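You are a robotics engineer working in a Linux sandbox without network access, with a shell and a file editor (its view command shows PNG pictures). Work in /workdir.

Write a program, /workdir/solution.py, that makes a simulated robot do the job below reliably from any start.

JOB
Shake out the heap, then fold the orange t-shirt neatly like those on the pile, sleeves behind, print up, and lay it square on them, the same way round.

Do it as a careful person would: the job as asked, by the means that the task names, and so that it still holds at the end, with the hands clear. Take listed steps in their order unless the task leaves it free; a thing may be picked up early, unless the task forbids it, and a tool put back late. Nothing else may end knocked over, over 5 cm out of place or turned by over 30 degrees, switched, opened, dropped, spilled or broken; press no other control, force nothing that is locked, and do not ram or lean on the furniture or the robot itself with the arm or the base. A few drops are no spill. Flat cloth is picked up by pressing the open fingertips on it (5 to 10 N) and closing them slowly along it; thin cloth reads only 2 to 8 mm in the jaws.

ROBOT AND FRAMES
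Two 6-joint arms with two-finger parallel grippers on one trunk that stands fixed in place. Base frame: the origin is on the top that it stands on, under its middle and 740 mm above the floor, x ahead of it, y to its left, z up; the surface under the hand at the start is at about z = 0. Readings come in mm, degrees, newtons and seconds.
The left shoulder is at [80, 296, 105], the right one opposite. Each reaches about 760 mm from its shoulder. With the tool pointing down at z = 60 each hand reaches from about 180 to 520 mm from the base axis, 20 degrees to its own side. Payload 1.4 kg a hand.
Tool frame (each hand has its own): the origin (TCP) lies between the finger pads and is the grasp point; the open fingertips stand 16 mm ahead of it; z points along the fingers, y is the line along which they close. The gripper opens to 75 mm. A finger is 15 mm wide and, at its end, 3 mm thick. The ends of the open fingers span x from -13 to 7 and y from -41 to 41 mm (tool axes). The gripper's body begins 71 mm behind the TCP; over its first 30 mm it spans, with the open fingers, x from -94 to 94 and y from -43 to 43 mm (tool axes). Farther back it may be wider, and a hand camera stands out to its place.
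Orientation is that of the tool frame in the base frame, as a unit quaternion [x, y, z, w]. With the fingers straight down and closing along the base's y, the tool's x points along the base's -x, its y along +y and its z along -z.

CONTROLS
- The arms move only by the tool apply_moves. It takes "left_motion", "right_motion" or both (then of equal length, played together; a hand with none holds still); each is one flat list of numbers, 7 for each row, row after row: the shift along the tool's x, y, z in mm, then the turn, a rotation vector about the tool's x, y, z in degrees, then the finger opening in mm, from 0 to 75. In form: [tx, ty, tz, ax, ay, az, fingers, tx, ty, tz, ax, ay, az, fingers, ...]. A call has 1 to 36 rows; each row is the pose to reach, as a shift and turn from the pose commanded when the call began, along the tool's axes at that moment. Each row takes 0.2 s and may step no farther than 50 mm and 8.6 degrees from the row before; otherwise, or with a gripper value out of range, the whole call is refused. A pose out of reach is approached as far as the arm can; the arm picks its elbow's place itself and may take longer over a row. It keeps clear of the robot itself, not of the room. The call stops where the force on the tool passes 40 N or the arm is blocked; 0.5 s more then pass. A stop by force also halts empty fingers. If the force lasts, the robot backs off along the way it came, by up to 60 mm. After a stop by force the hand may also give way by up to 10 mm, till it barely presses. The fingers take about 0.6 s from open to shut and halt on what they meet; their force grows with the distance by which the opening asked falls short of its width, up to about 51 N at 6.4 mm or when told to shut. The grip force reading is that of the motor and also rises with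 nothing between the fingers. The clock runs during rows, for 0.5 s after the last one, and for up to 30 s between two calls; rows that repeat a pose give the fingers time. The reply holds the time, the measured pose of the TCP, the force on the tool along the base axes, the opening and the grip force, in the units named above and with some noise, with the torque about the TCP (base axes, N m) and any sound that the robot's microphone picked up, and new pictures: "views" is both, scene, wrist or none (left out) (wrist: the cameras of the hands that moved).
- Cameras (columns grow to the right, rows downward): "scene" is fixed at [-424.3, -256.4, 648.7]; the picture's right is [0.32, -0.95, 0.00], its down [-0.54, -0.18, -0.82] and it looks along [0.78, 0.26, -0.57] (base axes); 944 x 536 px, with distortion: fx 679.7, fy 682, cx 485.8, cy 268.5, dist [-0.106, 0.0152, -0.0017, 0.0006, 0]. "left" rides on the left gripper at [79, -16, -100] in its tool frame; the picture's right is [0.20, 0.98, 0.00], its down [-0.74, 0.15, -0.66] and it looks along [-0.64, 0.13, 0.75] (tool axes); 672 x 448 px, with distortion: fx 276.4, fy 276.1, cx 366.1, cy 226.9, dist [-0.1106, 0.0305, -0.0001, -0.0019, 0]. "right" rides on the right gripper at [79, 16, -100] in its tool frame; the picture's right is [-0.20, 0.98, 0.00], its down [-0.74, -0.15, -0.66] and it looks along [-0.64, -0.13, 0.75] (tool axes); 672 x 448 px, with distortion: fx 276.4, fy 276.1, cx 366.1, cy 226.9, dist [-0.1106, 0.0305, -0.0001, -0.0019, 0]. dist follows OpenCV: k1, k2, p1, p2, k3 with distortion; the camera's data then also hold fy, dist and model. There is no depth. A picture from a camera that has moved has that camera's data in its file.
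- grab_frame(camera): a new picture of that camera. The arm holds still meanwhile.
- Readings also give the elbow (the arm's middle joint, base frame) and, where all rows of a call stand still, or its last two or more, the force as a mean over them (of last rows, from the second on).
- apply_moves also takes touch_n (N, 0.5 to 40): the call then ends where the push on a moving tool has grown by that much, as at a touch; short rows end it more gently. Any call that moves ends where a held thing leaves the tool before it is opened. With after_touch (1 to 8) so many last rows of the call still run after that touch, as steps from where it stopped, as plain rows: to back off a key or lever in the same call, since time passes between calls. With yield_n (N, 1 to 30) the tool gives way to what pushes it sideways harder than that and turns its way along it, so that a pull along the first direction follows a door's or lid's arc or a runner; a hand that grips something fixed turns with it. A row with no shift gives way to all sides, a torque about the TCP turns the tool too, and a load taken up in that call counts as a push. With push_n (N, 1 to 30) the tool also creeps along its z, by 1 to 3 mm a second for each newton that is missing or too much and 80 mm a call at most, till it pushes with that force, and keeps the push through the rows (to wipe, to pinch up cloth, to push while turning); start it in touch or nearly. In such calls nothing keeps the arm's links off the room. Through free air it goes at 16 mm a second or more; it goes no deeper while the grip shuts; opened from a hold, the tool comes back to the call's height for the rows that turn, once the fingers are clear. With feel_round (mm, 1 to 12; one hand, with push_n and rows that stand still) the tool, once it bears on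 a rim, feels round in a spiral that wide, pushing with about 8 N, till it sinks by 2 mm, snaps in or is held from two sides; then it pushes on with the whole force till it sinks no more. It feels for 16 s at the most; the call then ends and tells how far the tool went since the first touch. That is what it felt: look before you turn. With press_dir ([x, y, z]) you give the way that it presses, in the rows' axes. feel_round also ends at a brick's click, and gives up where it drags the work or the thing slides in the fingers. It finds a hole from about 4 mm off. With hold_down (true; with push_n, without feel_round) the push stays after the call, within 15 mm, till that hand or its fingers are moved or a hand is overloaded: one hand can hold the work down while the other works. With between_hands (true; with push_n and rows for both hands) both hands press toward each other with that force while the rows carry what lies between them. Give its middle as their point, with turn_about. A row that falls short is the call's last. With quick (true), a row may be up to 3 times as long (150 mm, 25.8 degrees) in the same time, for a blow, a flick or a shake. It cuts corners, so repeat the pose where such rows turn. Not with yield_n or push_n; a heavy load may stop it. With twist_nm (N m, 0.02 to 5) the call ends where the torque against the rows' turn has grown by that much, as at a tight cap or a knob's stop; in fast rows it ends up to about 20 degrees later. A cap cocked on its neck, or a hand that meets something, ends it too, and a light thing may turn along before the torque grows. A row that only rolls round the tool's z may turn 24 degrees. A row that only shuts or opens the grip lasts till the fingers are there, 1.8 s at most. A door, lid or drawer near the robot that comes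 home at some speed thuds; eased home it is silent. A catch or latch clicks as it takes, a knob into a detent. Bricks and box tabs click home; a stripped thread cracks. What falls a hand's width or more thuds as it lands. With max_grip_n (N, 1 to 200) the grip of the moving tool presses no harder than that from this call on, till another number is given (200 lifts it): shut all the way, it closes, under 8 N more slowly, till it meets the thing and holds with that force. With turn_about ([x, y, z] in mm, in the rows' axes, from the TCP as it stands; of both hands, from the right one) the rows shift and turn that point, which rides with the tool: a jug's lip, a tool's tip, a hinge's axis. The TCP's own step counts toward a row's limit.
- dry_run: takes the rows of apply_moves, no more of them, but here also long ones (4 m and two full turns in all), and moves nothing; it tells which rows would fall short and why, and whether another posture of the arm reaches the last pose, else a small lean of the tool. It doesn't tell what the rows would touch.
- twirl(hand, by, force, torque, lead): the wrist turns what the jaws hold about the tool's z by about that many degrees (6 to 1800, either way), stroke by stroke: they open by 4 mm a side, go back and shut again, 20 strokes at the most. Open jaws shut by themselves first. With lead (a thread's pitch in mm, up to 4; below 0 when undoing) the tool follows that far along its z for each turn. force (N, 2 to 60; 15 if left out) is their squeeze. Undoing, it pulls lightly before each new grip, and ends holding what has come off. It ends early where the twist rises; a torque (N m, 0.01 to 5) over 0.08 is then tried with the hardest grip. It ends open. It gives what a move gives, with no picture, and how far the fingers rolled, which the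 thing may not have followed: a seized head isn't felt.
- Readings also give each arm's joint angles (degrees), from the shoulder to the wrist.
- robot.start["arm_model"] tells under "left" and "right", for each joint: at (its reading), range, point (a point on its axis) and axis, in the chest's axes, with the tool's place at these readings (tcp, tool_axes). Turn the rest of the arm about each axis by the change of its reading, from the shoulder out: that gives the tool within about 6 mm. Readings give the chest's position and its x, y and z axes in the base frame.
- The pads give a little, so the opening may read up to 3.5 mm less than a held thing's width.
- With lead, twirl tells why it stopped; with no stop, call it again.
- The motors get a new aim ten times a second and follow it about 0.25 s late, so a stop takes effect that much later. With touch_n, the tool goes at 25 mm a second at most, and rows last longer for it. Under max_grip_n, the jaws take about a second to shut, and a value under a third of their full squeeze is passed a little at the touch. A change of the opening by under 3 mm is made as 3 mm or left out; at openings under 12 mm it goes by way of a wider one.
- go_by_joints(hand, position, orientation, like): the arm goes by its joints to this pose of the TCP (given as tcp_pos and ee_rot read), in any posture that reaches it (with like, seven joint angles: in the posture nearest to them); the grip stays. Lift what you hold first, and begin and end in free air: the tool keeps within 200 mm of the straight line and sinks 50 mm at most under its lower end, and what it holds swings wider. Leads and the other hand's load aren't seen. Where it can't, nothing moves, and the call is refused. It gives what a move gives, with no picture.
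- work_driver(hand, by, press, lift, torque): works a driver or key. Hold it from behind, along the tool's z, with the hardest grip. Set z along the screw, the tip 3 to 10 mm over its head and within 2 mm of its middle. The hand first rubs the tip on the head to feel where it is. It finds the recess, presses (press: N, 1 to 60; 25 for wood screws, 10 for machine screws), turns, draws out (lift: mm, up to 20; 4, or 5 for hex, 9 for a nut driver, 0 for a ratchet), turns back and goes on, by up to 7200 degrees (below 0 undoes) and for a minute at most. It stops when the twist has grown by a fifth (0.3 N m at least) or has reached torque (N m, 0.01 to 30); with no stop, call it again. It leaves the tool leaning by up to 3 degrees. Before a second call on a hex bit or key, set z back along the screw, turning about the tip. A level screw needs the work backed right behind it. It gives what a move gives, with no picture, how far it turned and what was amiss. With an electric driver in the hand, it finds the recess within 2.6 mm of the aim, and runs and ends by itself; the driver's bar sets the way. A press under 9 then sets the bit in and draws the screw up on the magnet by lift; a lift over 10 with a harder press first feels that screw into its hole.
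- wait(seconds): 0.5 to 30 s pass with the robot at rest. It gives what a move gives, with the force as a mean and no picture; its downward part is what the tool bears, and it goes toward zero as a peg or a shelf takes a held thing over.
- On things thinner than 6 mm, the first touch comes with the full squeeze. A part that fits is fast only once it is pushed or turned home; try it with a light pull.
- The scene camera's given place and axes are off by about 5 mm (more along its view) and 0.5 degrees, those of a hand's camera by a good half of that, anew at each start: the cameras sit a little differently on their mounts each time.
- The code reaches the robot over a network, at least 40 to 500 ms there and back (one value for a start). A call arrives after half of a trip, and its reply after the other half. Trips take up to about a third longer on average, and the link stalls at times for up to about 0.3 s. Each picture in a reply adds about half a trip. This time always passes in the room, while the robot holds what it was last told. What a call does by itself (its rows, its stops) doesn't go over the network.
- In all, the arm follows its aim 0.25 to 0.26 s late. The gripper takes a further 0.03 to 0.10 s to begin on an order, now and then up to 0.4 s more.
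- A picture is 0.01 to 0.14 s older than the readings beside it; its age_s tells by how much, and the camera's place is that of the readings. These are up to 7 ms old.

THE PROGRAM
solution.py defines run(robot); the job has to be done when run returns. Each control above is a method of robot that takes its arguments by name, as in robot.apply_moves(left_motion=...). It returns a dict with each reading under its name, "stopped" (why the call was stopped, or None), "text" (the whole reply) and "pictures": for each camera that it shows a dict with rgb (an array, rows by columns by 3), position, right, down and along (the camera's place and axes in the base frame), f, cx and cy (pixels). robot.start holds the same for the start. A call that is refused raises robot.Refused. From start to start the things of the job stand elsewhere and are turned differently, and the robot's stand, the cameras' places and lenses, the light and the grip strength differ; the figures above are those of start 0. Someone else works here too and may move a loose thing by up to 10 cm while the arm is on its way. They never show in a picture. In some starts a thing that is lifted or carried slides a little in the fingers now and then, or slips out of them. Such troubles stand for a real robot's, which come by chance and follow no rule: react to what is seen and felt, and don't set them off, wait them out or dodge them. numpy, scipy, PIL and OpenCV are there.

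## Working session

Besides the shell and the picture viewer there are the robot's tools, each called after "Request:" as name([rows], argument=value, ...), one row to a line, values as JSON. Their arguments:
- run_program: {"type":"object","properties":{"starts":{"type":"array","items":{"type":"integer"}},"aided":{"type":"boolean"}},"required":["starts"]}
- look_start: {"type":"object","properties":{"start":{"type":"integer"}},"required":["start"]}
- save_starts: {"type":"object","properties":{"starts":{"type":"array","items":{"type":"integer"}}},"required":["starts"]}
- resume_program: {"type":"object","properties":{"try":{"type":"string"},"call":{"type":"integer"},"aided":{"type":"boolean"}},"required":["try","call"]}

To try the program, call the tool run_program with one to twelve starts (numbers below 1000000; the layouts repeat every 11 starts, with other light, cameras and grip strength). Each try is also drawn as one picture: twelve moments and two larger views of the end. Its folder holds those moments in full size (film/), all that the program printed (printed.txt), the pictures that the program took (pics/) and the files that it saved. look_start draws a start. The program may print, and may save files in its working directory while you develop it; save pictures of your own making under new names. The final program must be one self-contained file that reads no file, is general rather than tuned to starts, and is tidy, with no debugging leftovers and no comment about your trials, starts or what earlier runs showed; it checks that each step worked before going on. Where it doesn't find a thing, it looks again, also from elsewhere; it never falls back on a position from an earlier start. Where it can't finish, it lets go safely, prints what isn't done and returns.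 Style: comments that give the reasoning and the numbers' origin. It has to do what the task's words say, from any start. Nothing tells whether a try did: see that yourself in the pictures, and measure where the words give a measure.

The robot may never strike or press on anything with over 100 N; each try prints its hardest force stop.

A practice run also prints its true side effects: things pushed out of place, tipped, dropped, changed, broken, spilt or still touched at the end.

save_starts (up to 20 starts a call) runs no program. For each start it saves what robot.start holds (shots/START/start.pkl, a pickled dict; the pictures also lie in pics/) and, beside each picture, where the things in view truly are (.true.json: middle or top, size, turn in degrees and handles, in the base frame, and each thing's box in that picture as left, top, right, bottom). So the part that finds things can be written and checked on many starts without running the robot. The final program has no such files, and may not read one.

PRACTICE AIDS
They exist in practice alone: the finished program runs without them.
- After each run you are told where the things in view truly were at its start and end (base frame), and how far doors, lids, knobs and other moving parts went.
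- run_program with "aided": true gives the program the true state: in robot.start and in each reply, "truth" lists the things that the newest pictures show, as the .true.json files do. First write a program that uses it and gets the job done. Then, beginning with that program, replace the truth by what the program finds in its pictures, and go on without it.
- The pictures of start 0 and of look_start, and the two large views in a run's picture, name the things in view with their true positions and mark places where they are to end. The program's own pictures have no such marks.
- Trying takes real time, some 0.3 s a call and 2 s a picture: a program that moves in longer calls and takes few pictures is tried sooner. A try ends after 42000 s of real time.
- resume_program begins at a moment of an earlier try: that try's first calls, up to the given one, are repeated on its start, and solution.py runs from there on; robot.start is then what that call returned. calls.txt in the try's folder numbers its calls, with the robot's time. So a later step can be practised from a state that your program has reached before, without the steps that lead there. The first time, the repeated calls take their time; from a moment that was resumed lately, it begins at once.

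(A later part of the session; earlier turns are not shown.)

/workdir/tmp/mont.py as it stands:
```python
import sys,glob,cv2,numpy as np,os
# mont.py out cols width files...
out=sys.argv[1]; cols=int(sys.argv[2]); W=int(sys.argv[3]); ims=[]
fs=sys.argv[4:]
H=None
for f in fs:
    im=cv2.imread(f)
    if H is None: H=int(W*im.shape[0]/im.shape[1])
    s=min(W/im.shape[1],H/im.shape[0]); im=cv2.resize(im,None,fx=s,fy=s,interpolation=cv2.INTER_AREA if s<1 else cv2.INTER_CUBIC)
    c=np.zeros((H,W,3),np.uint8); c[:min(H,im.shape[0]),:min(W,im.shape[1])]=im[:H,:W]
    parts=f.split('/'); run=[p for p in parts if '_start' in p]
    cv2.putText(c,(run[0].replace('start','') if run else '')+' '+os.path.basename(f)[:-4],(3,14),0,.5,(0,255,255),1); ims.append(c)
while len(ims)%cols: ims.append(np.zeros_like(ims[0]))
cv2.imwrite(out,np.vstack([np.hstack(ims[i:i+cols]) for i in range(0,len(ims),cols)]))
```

View /workdir/tmp/m1.jpg

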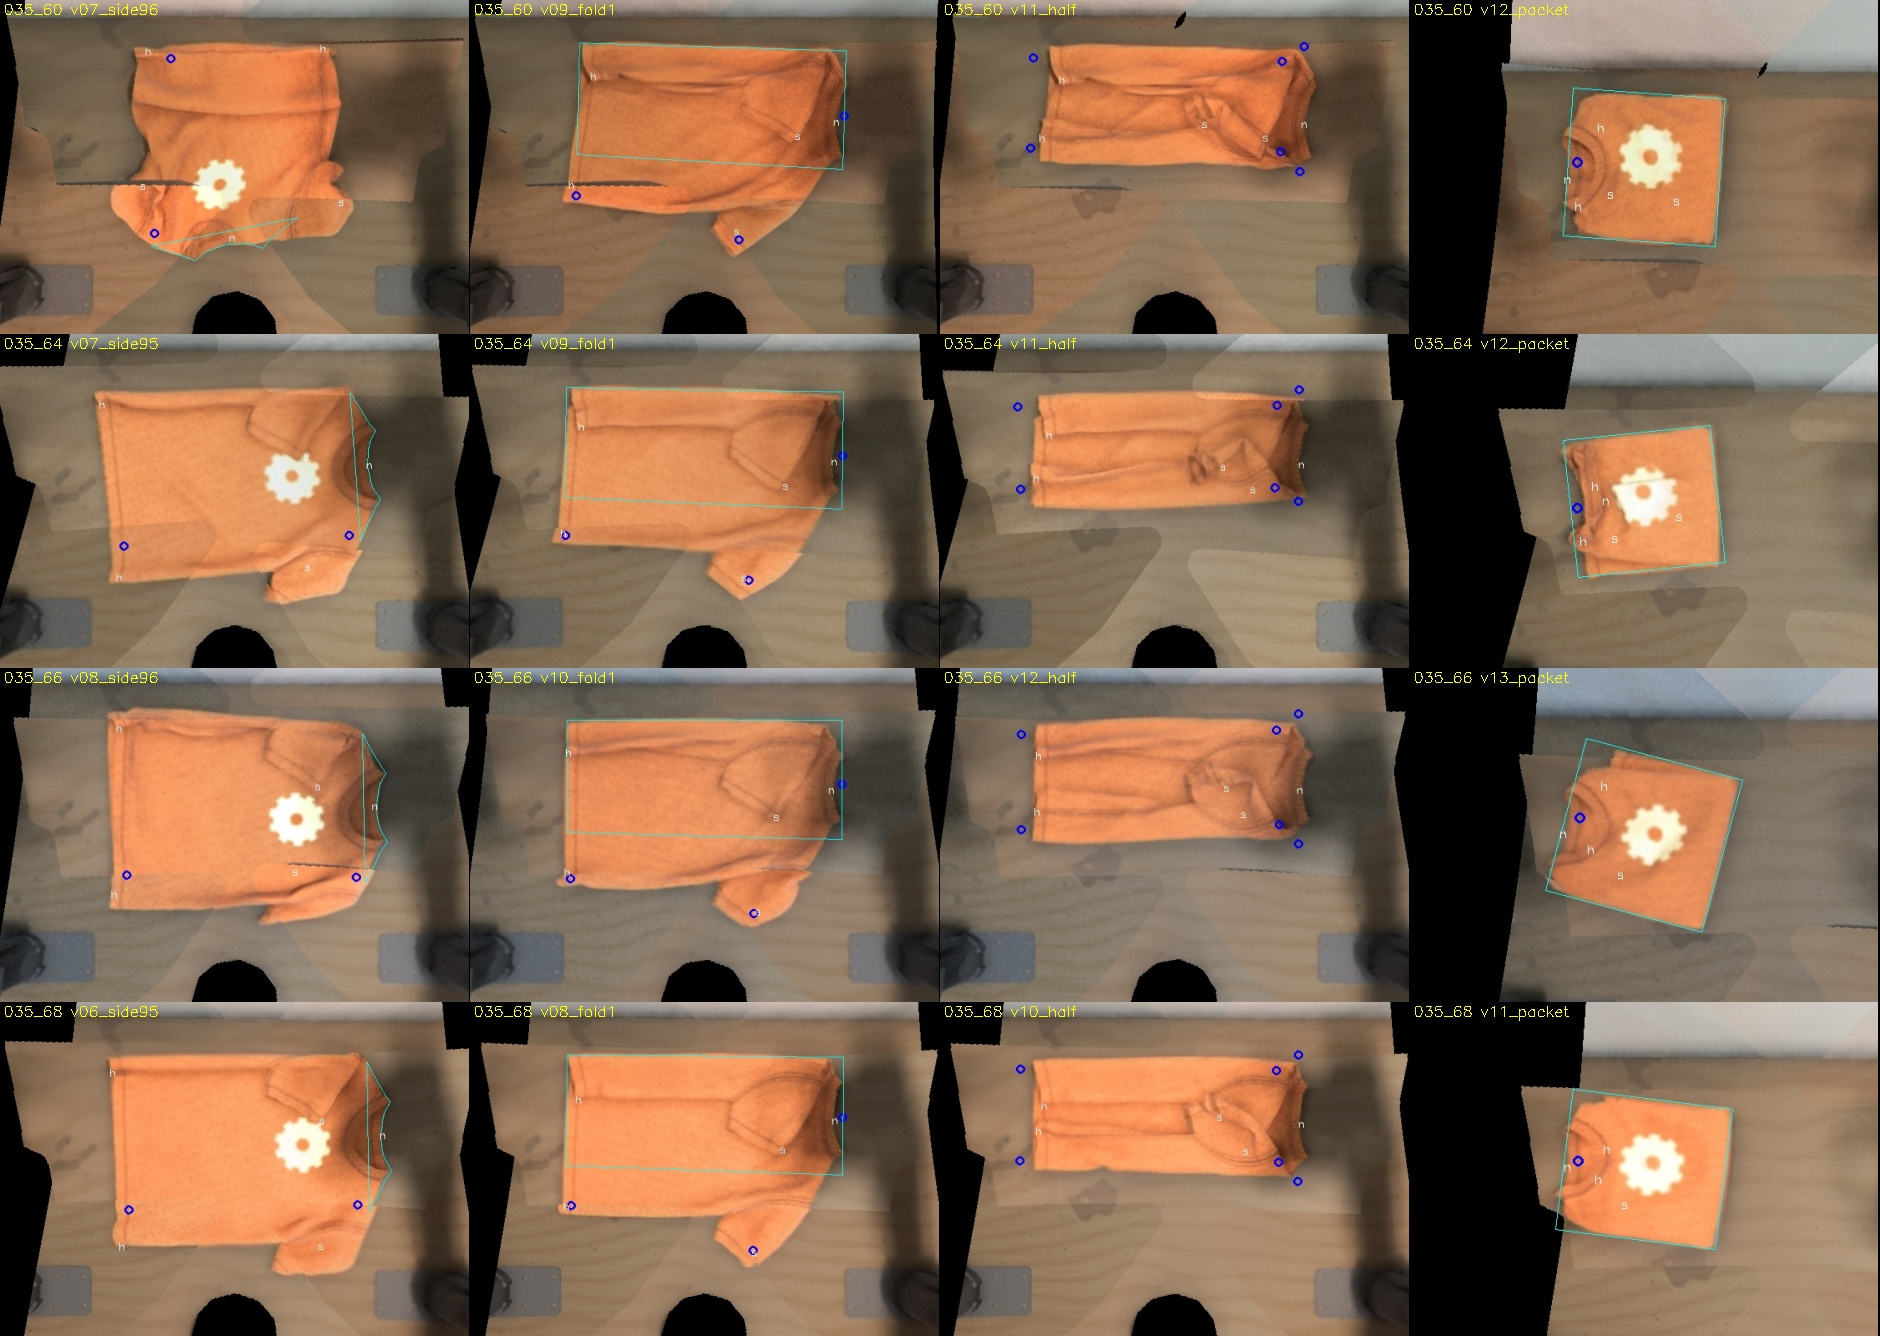

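View /workdir/tmp/m2.jpg

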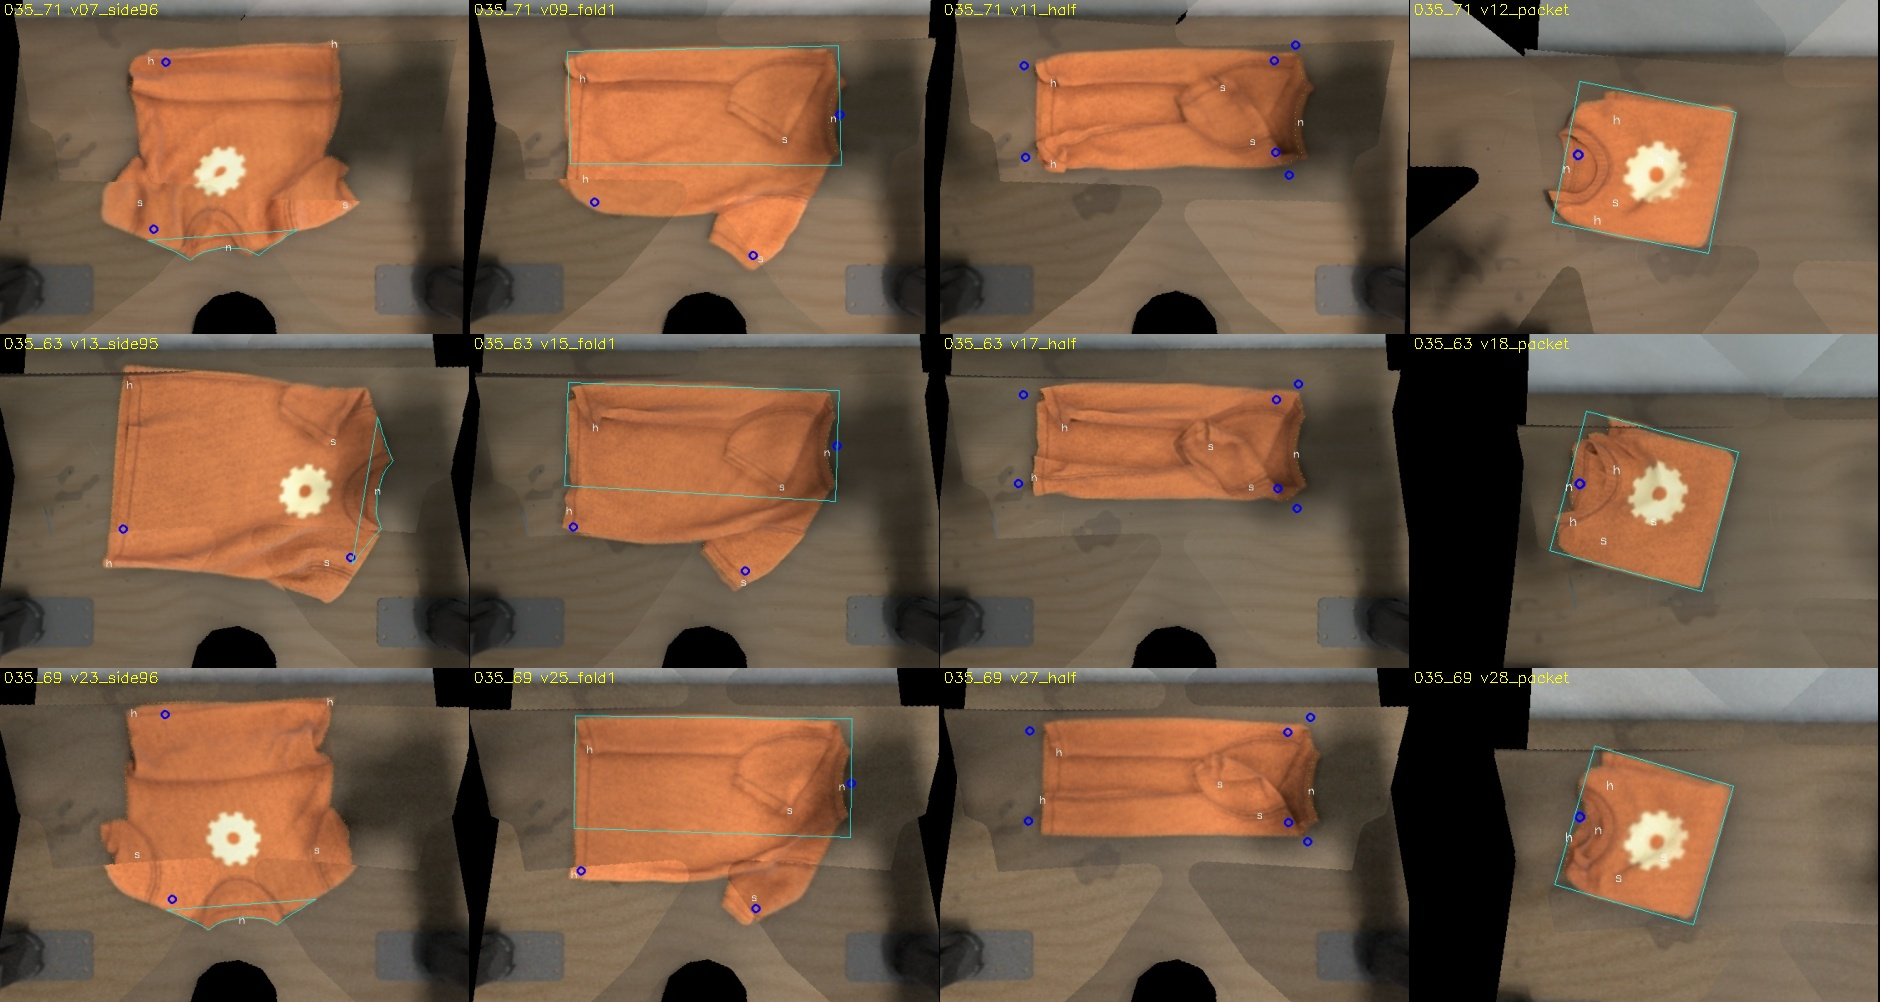

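```bash
cd /workdir/runs; echo == 63; grep -nE "^(pile|  push plan|  expect|SLID|level|packet|calib)" 035_start63/log.txt | tail -22 | cut -c1-200; echo == 69; awk '/view 29 /,/view 38 /' 035_start69/log.txt | grep -v truth | cut -c1-230 | head -120
```

```text
== 63
158:level {'left': np.float64(9.614715011358381), 'right': np.float64(5.62045894133491)}
177:level {'left': np.float64(4.412600040358996), 'right': np.float64(1.770488767909221)}
195:level {'left': np.float64(5.341811448240058), 'right': np.float64(6.54934086765182)}
214:level {'right': np.float64(13.894439617088002), 'left': np.float64(11.200588998667467)}
235:level {'right': np.float64(2.4967964367313513), 'left': np.float64(4.441572973073201)}
254:level {'left': np.float64(4.09121126844199), 'right': np.float64(4.6649823540603474)}
271:level {'left': np.float64(16.961495760372383), 'right': np.float64(7.792749419218939)}
280:packet [315.6 162.4] 75 [188.6 172.8] 0.94 [('orange', [307.0, 159.0], 0)]
289:level {'right': np.float64(4.9847373146917064)}
298:packet [230.2 107. ] 33 [187.3 175. ] 0.94 [('orange', [223.0, 107.0], 0)]
307:pile [ 177.1 -509.1] 2 [182.5 167.2] 0.95 [('orange', [223.0, 107.0], 0), ('blue', [184.0, -505.0], 3.0), ('grey', [191.0, -511.0], 1.0)]
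309:  push plan [ 0.  70.  -5.8] [ 90. 310.   0.] 4.2 2
310:  expect [ 254.1 -509.9   -3.8]
313:level 7.171344624221067
323:pile [ 241.  -517.8] -5 [181.6 165.9] 0.94 [('orange', [223.0, 107.0], 0), ('blue', [249.0, -513.0], -4.0), ('grey', [247.0, -516.0], -4.0)]
325:  push plan [ 0.  25.   4.2] [ 90. 325.   0.] 4.0 5
326:  expect [ 273.  -519.6   -0.7]
329:level 0.9723002904177704
339:pile [ 271.6 -520.7] -2 [180.5 165.7] 0.95 [('orange', [223.0, 107.0], 0), ('blue', [278.0, -514.0], -2.0), ('grey', [277.0, -518.0], -1.0)]
341:SLID [ 278.6 -520.9   -1.7] goal [ 278. -200.    0.]
352:level {'left': np.float64(8.240705036006137)}
366:level {'right': np.float64(4.0374490916267)}
== 69
  view 29 packet call 289 area 30076 unseen 0
  print 3816.0 [-24.2   1. ] extent [-90.5 -88. ] [90.7 88.8] like [194.3 179.4]
#290 apply 16 rows t=761.0 wall=9868  | l [232. 306. 242.] F[-0. -1.  1.] o72.5 g0 | r [ 124. -450.  207.] F[-0.  0.  0.] o74.8 g0
#291 wait 0 rows t=762.2 wall=9871 
#293 apply 36 rows t=770.8 wall=9886  | l [232. 306. 241.] F[ 0. -0.  1.] o72.5 g0 | r [ 104. -462.  190.] F[-2.  0.  1.] o74.8 g0
#294 apply 1 rows t=771.8 wall=9888  | l [232. 306. 241.] F[-0. -0. -0.] o72.5 g0 | r [ 111. -464.  191.] F[-1. -0.  1.] o74.8 g0
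#295 wait 0 rows t=773.0 wall=9890 
pile [ 107.1 -509. ] -10 [181.  166.3] 0.95 [('orange', [210.0, 103.0], 0), ('blue', [114.0, -507.0], -9.0), ('grey', [117.0, -515.0], -12.0)]
  view 30 pile call 296 area 28508 unseen 3
  push plan [  0.  175.   11.3] [ 90. 325.   0.] 4.4 2
  expect [ 288.2 -523.4    1.3]
#297 apply 11 rows t=785.9 wall=9921  | l [232. 306. 241.] F[-0. -1.  0.] o72.5 g0 | r [  -9. -475.  143.] F[ 1.  2. -2.] o74.8 g0
#298 apply 7 rows t=788.1 wall=9924  | r [  -5. -480.   20.] F[-1.  2. 11.] o74.5 g0
level 6.001848496808874
#299 apply 16 rows t=792.1 wall=9935  | r [ 183. -515.   20.] F[-1.  1. -1.] o74.8 g0
#301 apply 6 rows t=794.5 wall=9942  | r [ 160. -516.  139.] F[ 0.  0. -0.] o74.8 g0
#302 apply 22 rows t=799.8 wall=9951  | l [232. 306. 241.] F[ 0. -0.  0.] o72.5 g0 | r [ 269. -488.  238.] F[-0.  2. -3.] o74.8 g0
#303 wait 0 rows t=801.0 wall=9953 
#305 apply 3 rows t=803.0 wall=9958  | l [232. 305. 241.] F[-0. -1.  0.] o72.5 g0 | r [ 222. -512.  242.] F[ 0.  0. -0.] o74.8 g0
#306 wait 0 rows t=804.2 wall=9959 
pile [ 280.8 -530.2] 1 [181.8 166.2] 0.95 [('orange', [210.0, 103.0], 0), ('blue', [287.0, -524.0], 2.0), ('grey', [285.0, -527.0], 2.0)]
  view 31 pile call 307 area 28644 unseen 0
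  push plan [ 0. 25.  0.] [ 90.  115.    9.5] [ 90.  220.  -11.3] 5.8 18
  expect [ 312.7 -529.5    1.3]
#308 apply 3 rows t=816.6 wall=9995  | l [232. 305. 241.] F[-0.  0.  1.] o72.5 g0 | r [ 161. -522.  148.] F[-0.  2. -1.] o74.8 g0
#309 apply 7 rows t=818.8 wall=10000  | r [ 167. -522.   18.] F[-2.  3.  6.] o74.5 g0
level 1.1759152738189904
#310 apply 5 rows t=820.6 wall=10006  | r [ 216. -517.   20.] F[-0.  2.  0.] o74.8 g0
#312 apply 6 rows t=823.0 wall=10014  | r [ 197. -521.  145.] F[-1. -0. -1.] o74.8 g0
#313 apply 4 rows t=824.6 wall=10017  | l [232. 306. 241.] F[0. 1. 0.] o72.5 g0 | r [ 293. -495.  243.] F[-1. -1. -0.] o74.8 g0
#314 wait 0 rows t=825.9 wall=10019 
#316 apply 3 rows t=827.7 wall=10024  | l [232. 306. 241.] F[ 1.  0. -0.] o72.5 g0 | r [ 252. -520.  247.] F[ 1. -1. -0.] o74.8 g0
#317 wait 0 rows t=828.9 wall=10027 
pile [ 311.8 -529.8] 2 [182.1 166.5] 0.95 [('orange', [210.0, 103.0], 0), ('blue', [317.0, -523.0], 2.0), ('grey', [315.0, -527.0], 2.0)]
  view 32 pile call 318 area 28688 unseen 0
  push plan [ 90.  115.    9.5] [ 90.  220.  -11.3] 4.1 2
  expect [ 304.6 -415.6   11.9]
#319 apply 14 rows t=841.7 wall=10070  | l [232. 306. 241.] F[-0.  1. -0.] o72.5 g0 | r [ 329. -635.  143.] F[-3.  3. -2.] o74.8 g0
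#320 apply 7 rows t=843.9 wall=10076  | r [ 328. -633.   16.] F[1. 1. 7.] o74.8 g0
level 4.317043109663249
#321 apply 15 rows t=847.7 wall=10091  | r [ 329. -504.   27.] F[-1.  1. -0.] o74.8 g0
#323 apply 6 rows t=850.1 wall=10097  | r [ 331. -518.  145.] F[-2.  1. -1.] o74.8 g0
#324 apply 11 rows t=853.2 wall=10101  | l [232. 306. 241.] F[1. 0. 0.] o72.5 g0 | r [ 276. -395.  230.] F[-1.  0.  0.] o74.8 g0
#325 wait 0 rows t=854.4 wall=10103 
#327 apply 3 rows t=856.2 wall=10107  | l [232. 306. 241.] F[ 0. -0.  0.] o72.5 g0 | r [ 235. -410.  230.] F[ 1. -0.  1.] o74.8 g0
#328 wait 0 rows t=857.5 wall=10109 
pile [ 296.6 -420.6] 15 [181.9 166.2] 0.95 [('orange', [210.0, 103.0], 0), ('blue', [301.0, -414.0], 15.0), ('grey', [299.0, -416.0], 14.0)]
  view 33 pile call 329 area 28604 unseen 0
  push plan [ 90.  220.  -11.3] 3.0 1
  expect [ 268.2 -202.     3.5]
#330 apply 14 rows t=873.4 wall=10151  | l [232. 306. 241.] F[0. 0. 1.] o72.5 g0 | r [ 337. -529.  146.] F[-2.  3. -2.] o74.8 g0
#331 apply 7 rows t=875.6 wall=10160  | r [ 340. -528.   23.] F[ 2. -2.  5.] o74.8 g0
level 2.4241903446200865
#332 apply 22 rows t=880.8 wall=10182  | r [ 276. -294.   24.] F[ 1. -1.  0.] o74.8 g0
#334 apply 6 rows t=883.2 wall=10191  | r [ 279. -313.  149.] F[-1.  1. -2.] o74.8 g0
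#335 apply 5 rows t=885.0 wall=10196  | l [232. 306. 241.] F[0. 0. 0.] o72.5 g0 | r [ 245. -223.  211.] F[-0. -0.  0.] o74.8 g0
#336 wait 0 rows t=886.3 wall=10198 
#338 apply 2 rows t=887.9 wall=10203  | l [232. 306. 241.] F[0. 0. 0.] o72.5 g0 | r [ 208. -228.  214.] F[ 0.  0. -1.] o74.8 g0
#339 wait 0 rows t=889.1 wall=10205 
pile [ 263.1 -202.8] 7 [181.7 166.2] 0.95 [('orange', [210.0, 103.0], 0), ('blue', [266.0, -200.0], 7.0), ('grey', [264.0, -201.0], 6.0)]
  view 34 pile call 340 area 28540 unseen 0
SLID [ 270.1 -202.     6.5] goal [ 278. -200.    0.]
#341 apply 14 rows t=893.4 wall=10212  | l [260. 130. 314.] F[-0.  0. -1.] o72.5 g0 | r [ 259. -129.  313.] F[-1. -0. -1.] o74.8 g0
#342 wait 0 rows t=894.7 wall=10214 
packet [217.3 103.8] 33 [180.6 177.7] 0.95 [('orange', [210.0, 103.0], 0), ('blue', [266.0, -200.0], 7.0), ('grey', [264.0, -201.0], 6.0)]
  view 35 packet call 344 area 30476 unseen 0
  print 3916.0 [-24.6   0.7] extent [-91.3 -88.8] [92.7 89.9] like [193.7 178.2]
  plan [59, 29, 1, 53, 182, 17, 60, 24, 0, 0, 7]
  plan [354, 244, 80, 15, 30, 0, 60, 24, 0, 0, 7]
#345 apply 14 rows t=901.0 wall=10227  | l [172. 226. 127.] F[ 2. -1.  1.] o63.5 g0 | r [307.   0. 121.] F[ 1. -1.  0.] o61.8 g0
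#346 apply 2 rows t=902.4 wall=10231  | l [195. 189. 101.] F[-0. -1.  1.] o63.5 g0 | r [286.  38.  97.] F[-3. -1. -1.] o61.8 g0
#347 apply 4 rows t=904.0 wall=10236  | l [196. 189.  35.] F[-2.  4.  8.] o63.5 g0 | r [287.  38.  35.] F[ 0. -1.  4.] o61.8 g0
level {'left': np.float64(0.8329950455269426), 'right': np.float64(3.3102539337432155)}
#348 apply 4 rows t=905.8 wall=10250 stopped in row 4 (left hand): the force on the tool passed its limit at 44 N (the readings are from after the stop); the commanded pose is now the measured one | l [203. 180.  33.] F[-2.  1.  1
#349 go_by 0 rows t=906.8 wall=10262 
#350 go_by 0 rows t=907.7 wall=10283 
#351 apply 4 rows t=909.5 wall=10334 stopped in row 4 (left hand): the force on the tool passed its limit at 40 N (the readings are from after the stop); the commanded pose is now the measured one | l [206. 175.  34.] F[-0. -0.  2
REDO <run_path>.Trouble: a move was cut short: stopped in row 4 (left hand): the force on the tool passed its limit at 40 N (the readings are from after the stop); the commanded pose is now the measured one
#352 go_by 0 rows t=910.5 wall=10344 
#353 go_by 0 rows t=911.4 wall=10362 
#354 apply 2 rows t=912.6 wall=10386  | l [205. 176.  94.] F[ 0. -0. -1.] o30.5 g0 | r [274.  58.  87.] F[ 0. -1. -1.] o29.8 g0
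#355 apply 15 rows t=916.5 wall=10402  | l [261. 129. 315.] F[-0. -1. -1.] o75.0 g0 | r [ 261. -128.  316.] F[-1.  0. -1.] o74.8 g0
#356 wait 0 rows t=917.7 wall=10405 
#359 apply 1 rows t=919.6 wall=10411  | l [260. 128. 315.] F[-0. -0. -1.] o75.0 g0 | r [ 261. -128.  316.] F[ 1.  1. -0.] o74.8 g0
#360 wait 0 rows t=920.9 wall=10413 
  view 36 take call 362 area 32848 unseen 0
#363 apply 14 rows t=925.7 wall=10425  | l [296. 136. 109.] F[0. 0. 2.] o40.0 g0 | r [ 231. -305.  241.] F[ 0.  0. -1.] o39.8 g0
#364 apply 5 rows t=927.5 wall=10440  | l [297. 134.  21.] F[-1.  2.  7.] o40.0 g0
level {'left': np.float64(4.2929607695200325)}
#365 apply 8 rows t=929.9 wall=10525  | l [296. 134.  20.] F[-1.  0.  4.] o4.5 g17
#366 apply 22 rows t=935.1 wall=10630  | l [238. 141. 502.] F[-1. -0. -2.] o4.5 g17
#367 apply 16 rows t=939.1 wall=10740  | l [246. 133.  79.] F[ 0. -1.  2.] o4.5 g16
#368 apply 5 rows t=940.9 wall=10763  | l [245. 134. 145.] F[ 0.  0. -1.] o30.5 g0
#369 apply 16 rows t=944.9 wall=10776  | l [232. 305. 243.] F[-0. -1. -0.] o72.5 g0 | r [ 246. -223.  211.] F[1. 1. 0.] o72.8 g0
#370 wait 0 rows t=946.2 wall=10778 
#372 apply 2 rows t=947.8 wall=10785  | l [232. 305. 242.] F[-0. -0.  0.] o72.5 g0 | r [ 208. -227.  213.] F[1. 1. 1.] o72.8 g0
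#373 wait 0 rows t=949.0 wall=10789 
pile [ 263.1 -202.6] 7 [181.9 166.5] 0.95 [('orange', [207.0, 142.0], 0), ('blue', [266.0, -200.0], 7.0), ('grey', [264.0, -201.0], 6.0)]
  view 37 pile call 374 area 28620 unseen 0
  push plan [270. 205.   0.] 2.9 1
  expect [ 293.5 -405.5    6.5]
#375 apply 28 rows t=973.6 wall=10856  | l [231. 306. 242.] F[-0.  0. -1.] o72.5 g0 | r [258. -86. 148.] F[-1. -1. -1.] o72.8 g0
#376 apply 7 rows t=975.8 wall=10860  | r [261. -86.  20.] F[1. 3. 8.] o72.8 g0
level 1.728089598937423
#377 apply 19 rows t=980.7 wall=10881  | r [ 284. -309.   20.] F[1. 1. 0.] o72.8 g0
#379 apply 6 rows t=983.0 wall=10890  | r [ 280. -290.  143.] F[-1. -1. -2.] o72.8 g0
#380 apply 33 rows t=990.7 wall=10910  | l [231. 305. 242.] F[ 0. -0. -0.] o72.5 g0 | r [ 263. -384.  223.] F[-0.  1. -0.] o72.8 g0
#381 wait 0 rows t=992.0 wall=10912 
#383 apply 3 rows t=993.9 wall=10917  | l [231. 305. 242.] F[ 1. -1. -0.] o72.5 g0 | r [ 228. -394.  221.] F[ 0. -0.  2.] o72.8 g0
#384 wait 0 rows t=995.2 wall=10920 
pile [ 284.8 -405.8] 4 [182.3 167. ] 0.95 [('orange', [207.0, 142.0], 0), ('blue', [290.0, -400.0], 4.0), ('grey', [288.0, -403.0], 4.0)]
  view 38 pile call 385 area 28768 unseen 1
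```

```bash
cd /workdir/runs; echo == 67;  grep -B14 -A8 -m1 "^TROUBLE" 035_start67/log.txt | grep -v truth | cut -c1-250; echo == 70;  awk '/view 7 /,/view 10 /' 035_start70/log.txt | grep -v truth | cut -c1-200 | head -50; grep -h calib 035*/log.txt | cut -c1-60
```

```text
== 67
  notch 14 gap 229 [31.7 29.8]
  view 11 spread call 135 area 34404 unseen 0
#136 apply 36 rows t=328.1 wall=3024  | l [260. 128. 316.] F[ 1. -1. -0.] o39.6 g0 | r [ 173. -199.   84.] F[ 0. -2.  0.] o38.0 g0
#137 apply 18 rows t=332.3 wall=3033  | l [275. -41.  79.] F[-2.  2.  0.] o39.6 g0 | r [ 174. -199.   83.] F[ 0.  0. -0.] o38.0 g0
#138 apply 4 rows t=334.3 wall=3061  | l [277. -45.  24.] F[-1.  1.  3.] o36.6 g0 | r [ 180. -200.   32.] F[0. 2. 9.] o37.8 g0
level {'left': np.float64(6.4141667310547845), 'right': np.float64(8.333438391160875)}
#139 apply 8 rows t=337.1 wall=3122  | l [275. -44.  24.] F[ 0. -1.  2.] o3.6 g50 | r [ 181. -200.   33.] F[1. 2. 5.] o4.2 g15
#140 apply 16 rows t=341.3 wall=3213  | l [278.  96. 377.] F[ 0. -1.  2.] o2.8 g50 | r [290. -94. 376.] F[-2.  0. -0.] o4.2 g14
#141 apply 10 rows t=343.7 wall=3255 stopped in row 4 (right hand): the force on the tool changed by as much as was asked; the commanded pose now lies on the row's line, as far along as the tool got | l [277. 122. 381.] F[-0. -0. -1.] o2.8 g50 | r [ 
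#142 apply 2 rows t=344.8 wall=3273  | l [278. 120. 378.] F[-2. -1. -3.] o2.8 g50 | r [ 291. -113.  382.] F[-0.  2. -0.] o4.2 g15
span 221.49159064009746
#143 apply 2 rows t=345.9 wall=3305  | l [268. 120. 405.] F[ 1. -2.  1.] o2.8 g49 | r [ 280. -112.  411.] F[-0.  0. -0.] o4.2 g14
#144 apply 4 rows t=347.4 wall=3363  | l [268. 120. 409.] F[-0. -1.  0.] o2.8 g50 | r [ 280. -113.  413.] F[-0.  0. -0.] o4.2 g14
#145 apply 36 rows t=350.4 wall=3450 stopped in row 10 (right hand): the arm was blocked (forearm on the robot's body); the commanded pose is now the measured one | l [151. 125. 378.] F[-1. -1. -2.] o2.8 g50 | r [159. -70. 374.] F[ 0.  0. -1.] o4.0 g
TROUBLE <run_path>.Trouble: a move was cut short: stopped in row 10 (right hand): the arm was blocked (forearm on the robot's body); the commanded pose is now the measured one
#146 go_by 0 rows t=351.2 wall=3466 
#147 go_by 0 rows t=352.0 wall=3482 
#148 apply 23 rows t=357.3 wall=3634  | l [248. 106.  86.] F[-1. -4. -1.] o2.8 g50 | r [ 248. -117.   86.] F[ 1.  7. -0.] o4.2 g15
#149 apply 5 rows t=359.2 wall=3663  | l [237. 134. 156.] F[ 1. -2.  2.] o30.0 g0 | r [ 244. -139.  154.] F[-0. -1. -1.] o29.6 g0
#150 apply 18 rows t=363.4 wall=3671  | l [260. 128. 316.] F[-1.  0.  0.] o73.0 g0 | r [ 261. -127.  314.] F[ 0.  0. -1.] o72.4 g0
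#151 wait 0 rows t=364.5 wall=3673 
== 70
  view 7 side128 call 83 area 90676 unseen 0
cost 58.73179147978782
#84 apply 23 rows t=193.9 wall=2696  | l [366. 155.  59.] F[-3. 10. -1.] o33.2 g0 | r [176. 108.  75.] F[  2. -11.   0.] o35.2 g0
#85 apply 4 rows t=195.9 wall=2740  | l [366. 154.  18.] F[-11.  12.  14.] o32.8 g0 | r [172. 107.  30.] F[ -1. -13.   7.] o32.8 g0
level {'right': np.float64(15.138556641113368), 'left': np.float64(6.162392300359958)}
#86 apply 8 rows t=198.3 wall=2786  | l [366. 142.  16.] F[-6.  7.  8.] o0.0 g44 | r [172. 116.  30.] F[ 1. -7.  5.] o0.0 g44
#87 apply 5 rows t=200.0 wall=2817  | l [378. 133.  76.] F[ 1. -1. -0.] o30.0 g0 | r [160. 140.  89.] F[-0. -1. -1.] o30.4 g0
MISSED
#88 apply 33 rows t=207.4 wall=2832  | l [261. 128. 315.] F[-1.  0. -1.] o74.8 g0 | r [ 260. -127.  316.] F[ 0.  0. -0.] o74.8 g0
#89 wait 0 rows t=208.5 wall=2834 
  flat: yoke -2.2 print 0 up False length 315
  after lengthwise hem 2.8 area 90800 ends 413
  notch 19 gap 302 [28.7 22.4]
  view 8 side128 call 91 area 90800 unseen 0
cost 60.27352660376158
#92 apply 21 rows t=215.2 wall=2849  | l [363. 155.  58.] F[-3. 12. -4.] o33.6 g0 | r [174. 106.  77.] F[  2. -13.   1.] o35.6 g0
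#93 apply 4 rows t=216.7 wall=2859  | l [364. 154.  18.] F[-11.  12.  13.] o33.6 g0 | r [171. 108.  31.] F[ -1. -11.   9.] o35.2 g0
level {'right': np.float64(17.43037888441313), 'left': np.float64(6.229448969688347)}
#94 apply 8 rows t=219.2 wall=2891  | l [365. 142.  15.] F[-7.  8. 11.] o0.0 g40 | r [172. 117.  31.] F[ 1. -5.  4.] o0.0 g42
#95 apply 7 rows t=221.4 wall=2919  | l [384. 124.  75.] F[ 1. -0. -1.] o30.0 g0 | r [157. 149.  91.] F[-0.  1. -1.] o29.6 g0
MISSED
#96 apply 34 rows t=228.9 wall=2933  | l [260. 129. 314.] F[-1. -0. -1.] o75.2 g0 | r [ 261. -127.  316.] F[-0.  0.  1.] o75.2 g0
#97 wait 0 rows t=230.0 wall=2935 
  flat: yoke -2.3 print 0 up False length 317
  after lengthwise hem 3.0 area 91112 ends 408
  notch 20 gap 288 [32.5 26.9]
  view 9 side128 call 99 area 91112 unseen 0
cost 76.44636840976048
#100 apply 21 rows t=236.9 wall=2951  | l [384. 128.  64.] F[-1.  1. -0.] o34.0 g0 | r [160. 142.  75.] F[-1. -2. -0.] o32.8 g0
#101 apply 4 rows t=238.4 wall=2966  | l [395. 118.  16.] F[-2.  1.  4.] o34.0 g0 | r [160. 152.  28.] F[-1. -4.  5.] o32.8 g0
level {'right': np.float64(13.012242146767424), 'left': np.float64(7.722215211184867)}
#102 apply 8 rows t=240.8 wall=3016  | l [397. 116.  17.] F[-0.  0.  1.] o4.0 g19 | r [160. 151.  28.] F[-2. -0.  2.] o2.8 g14
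#103 apply 18 rows t=245.3 wall=3091  | l [309. 110. 372.] F[-1. -1. -0.] o3.6 g17 | r [ 309. -112.  377.] F[-1. -1. -3.] o2.4 g11
#104 apply 2 rows t=248.7 wall=3141 stopped in row 2 (right hand): the force on the tool changed by as much as was asked; the commanded pose now lies on the row's line, as far along as the tool got | 
#105 apply 1 rows t=249.5 wall=3153  | l [308. 158. 375.] F[1. 0. 1.] o3.6 g16 | r [ 308. -166.  382.] F[-0.  2.  2.] o2.4 g12
span 314.1548839787961
#106 apply 4 rows t=250.9 wall=3177  | l [308. 158. 376.] F[-0. -1. -1.] o3.6 g17 | r [ 308. -166.  382.] F[ 0.  1. -2.] o2.4 g11
#107 apply 17 rows t=255.1 wall=3252  | l [376. 160.  26.] F[-1. -1. -0.] o3.6 g17 | r [ 374. -156.   29.] F[-1. -1. -0.] o2.4 g11
#108 apply 5 rows t=256.8 wall=3285  | l [375. 162.  92.] F[ 0.  0. -0.] o30.4 g0 | r [ 374. -160.   96.] F[-1. -1. -1.] o30.0 g0
#109 apply 25 rows t=262.6 wall=3299  | l [264. 129. 314.] F[-0.  0. -1.] o73.6 g0 | r [ 262. -132.  318.] F[1. 0. 0.] o72.8 g0
#110 wait 0 rows t=263.7 wall=3301 
#113 go_by 0 rows t=265.0 wall=3306 
#114 go_by 0 rows t=265.9 wall=3308 
  flat: yoke -2.0 print 3844 up True length 381
  after crosswise hem 3.3 area 101180 ends 433
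  view 10 side96 call 114 area 101180 unseen 0
calib 448.0 463.0 -736.0 {'left': np.float64(0.0), 'right': 
calib 445.0 460.0 -724.0 {'left': np.float64(0.0047832304681
calib 445.0 460.0 -730.0 {'left': np.float64(0.0002470292818
calib 445.0 460.0 -730.0 {'left': np.float64(0.0), 'right': 
calib 445.0 466.0 -730.0 {'left': np.float64(4.6994550575499
calib 445.0 460.0 -730.0 {'left': np.float64(2.5461619155285
calib 448.0 463.0 -742.0 {'left': np.float64(0.0024218848036
calib 448.0 760.0 -436.0 {'left': np.float64(0.0627051220562
calib 445.0 463.0 -727.0 {'left': np.float64(0.0008741659159
calib 448.0 460.0 -739.0 {'left': np.float64(0.0), 'right': 
calib 445.0 466.0 -736.0 {'left': np.float64(0.0023711119506
calib 448.0 463.0 -739.0 {'left': np.float64(0.0023619678050
```

```bash
cd /workdir/runs; f(){ s=$1; shift; for v in $@; do ls 035_start$s/v$(printf %02d $v)_*.jpg; done; }; python3 ../tmp/mont.py /workdir/tmp/m1.jpg 5 380 $(f 62 $(seq 7 16)) $(f 70 $(seq 13 22)) $(f 65 $(seq 4 13));  python3 ../tmp/mont.py /workdir/tmp/m2.jpg 5 380 $(f 67 $(seq 7 21)) $(f 63 $(seq 3 12)) $(f 61 $(seq 17 21)); ls 035_start67 | grep -v '^[vh][0-9]'; head -c 600 035_start67/calls.txt
```

```text
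calib.pkl
calls.txt
film
film.png
log.txt
pics
printed.txt
solution.py
state.pkl
1 0.8 s go_by_joints
2 1.6 s go_by_joints
3 5.2 s apply_moves
4 5.2 s grab_frame
5 5.4 s grab_frame
6 10.2 s apply_moves
7 10.3 s grab_frame
8 10.4 s grab_frame
9 13.3 s apply_moves
10 13.4 s grab_frame
11 13.6 s grab_frame
12 13.7 s grab_frame
13 22.5 s apply_moves
14 23.6 s wait
15 23.7 s grab_frame
16 25.1 s apply_moves
17 26.1 s wait
18 26.2 s grab_frame
19 30.0 s apply_moves
20 31.1 s wait
21 31.2 s grab_frame
22 31.3 s grab_frame
23 35.0 s apply_moves
24 36.0 s wait
25 36.1 s grab_frame
26 40.0 s apply_moves
27 41.0 s wait
28 41.1 s grab_frame
29 41.3 s grab_frame
30 45.0 s apply_moves
3
```

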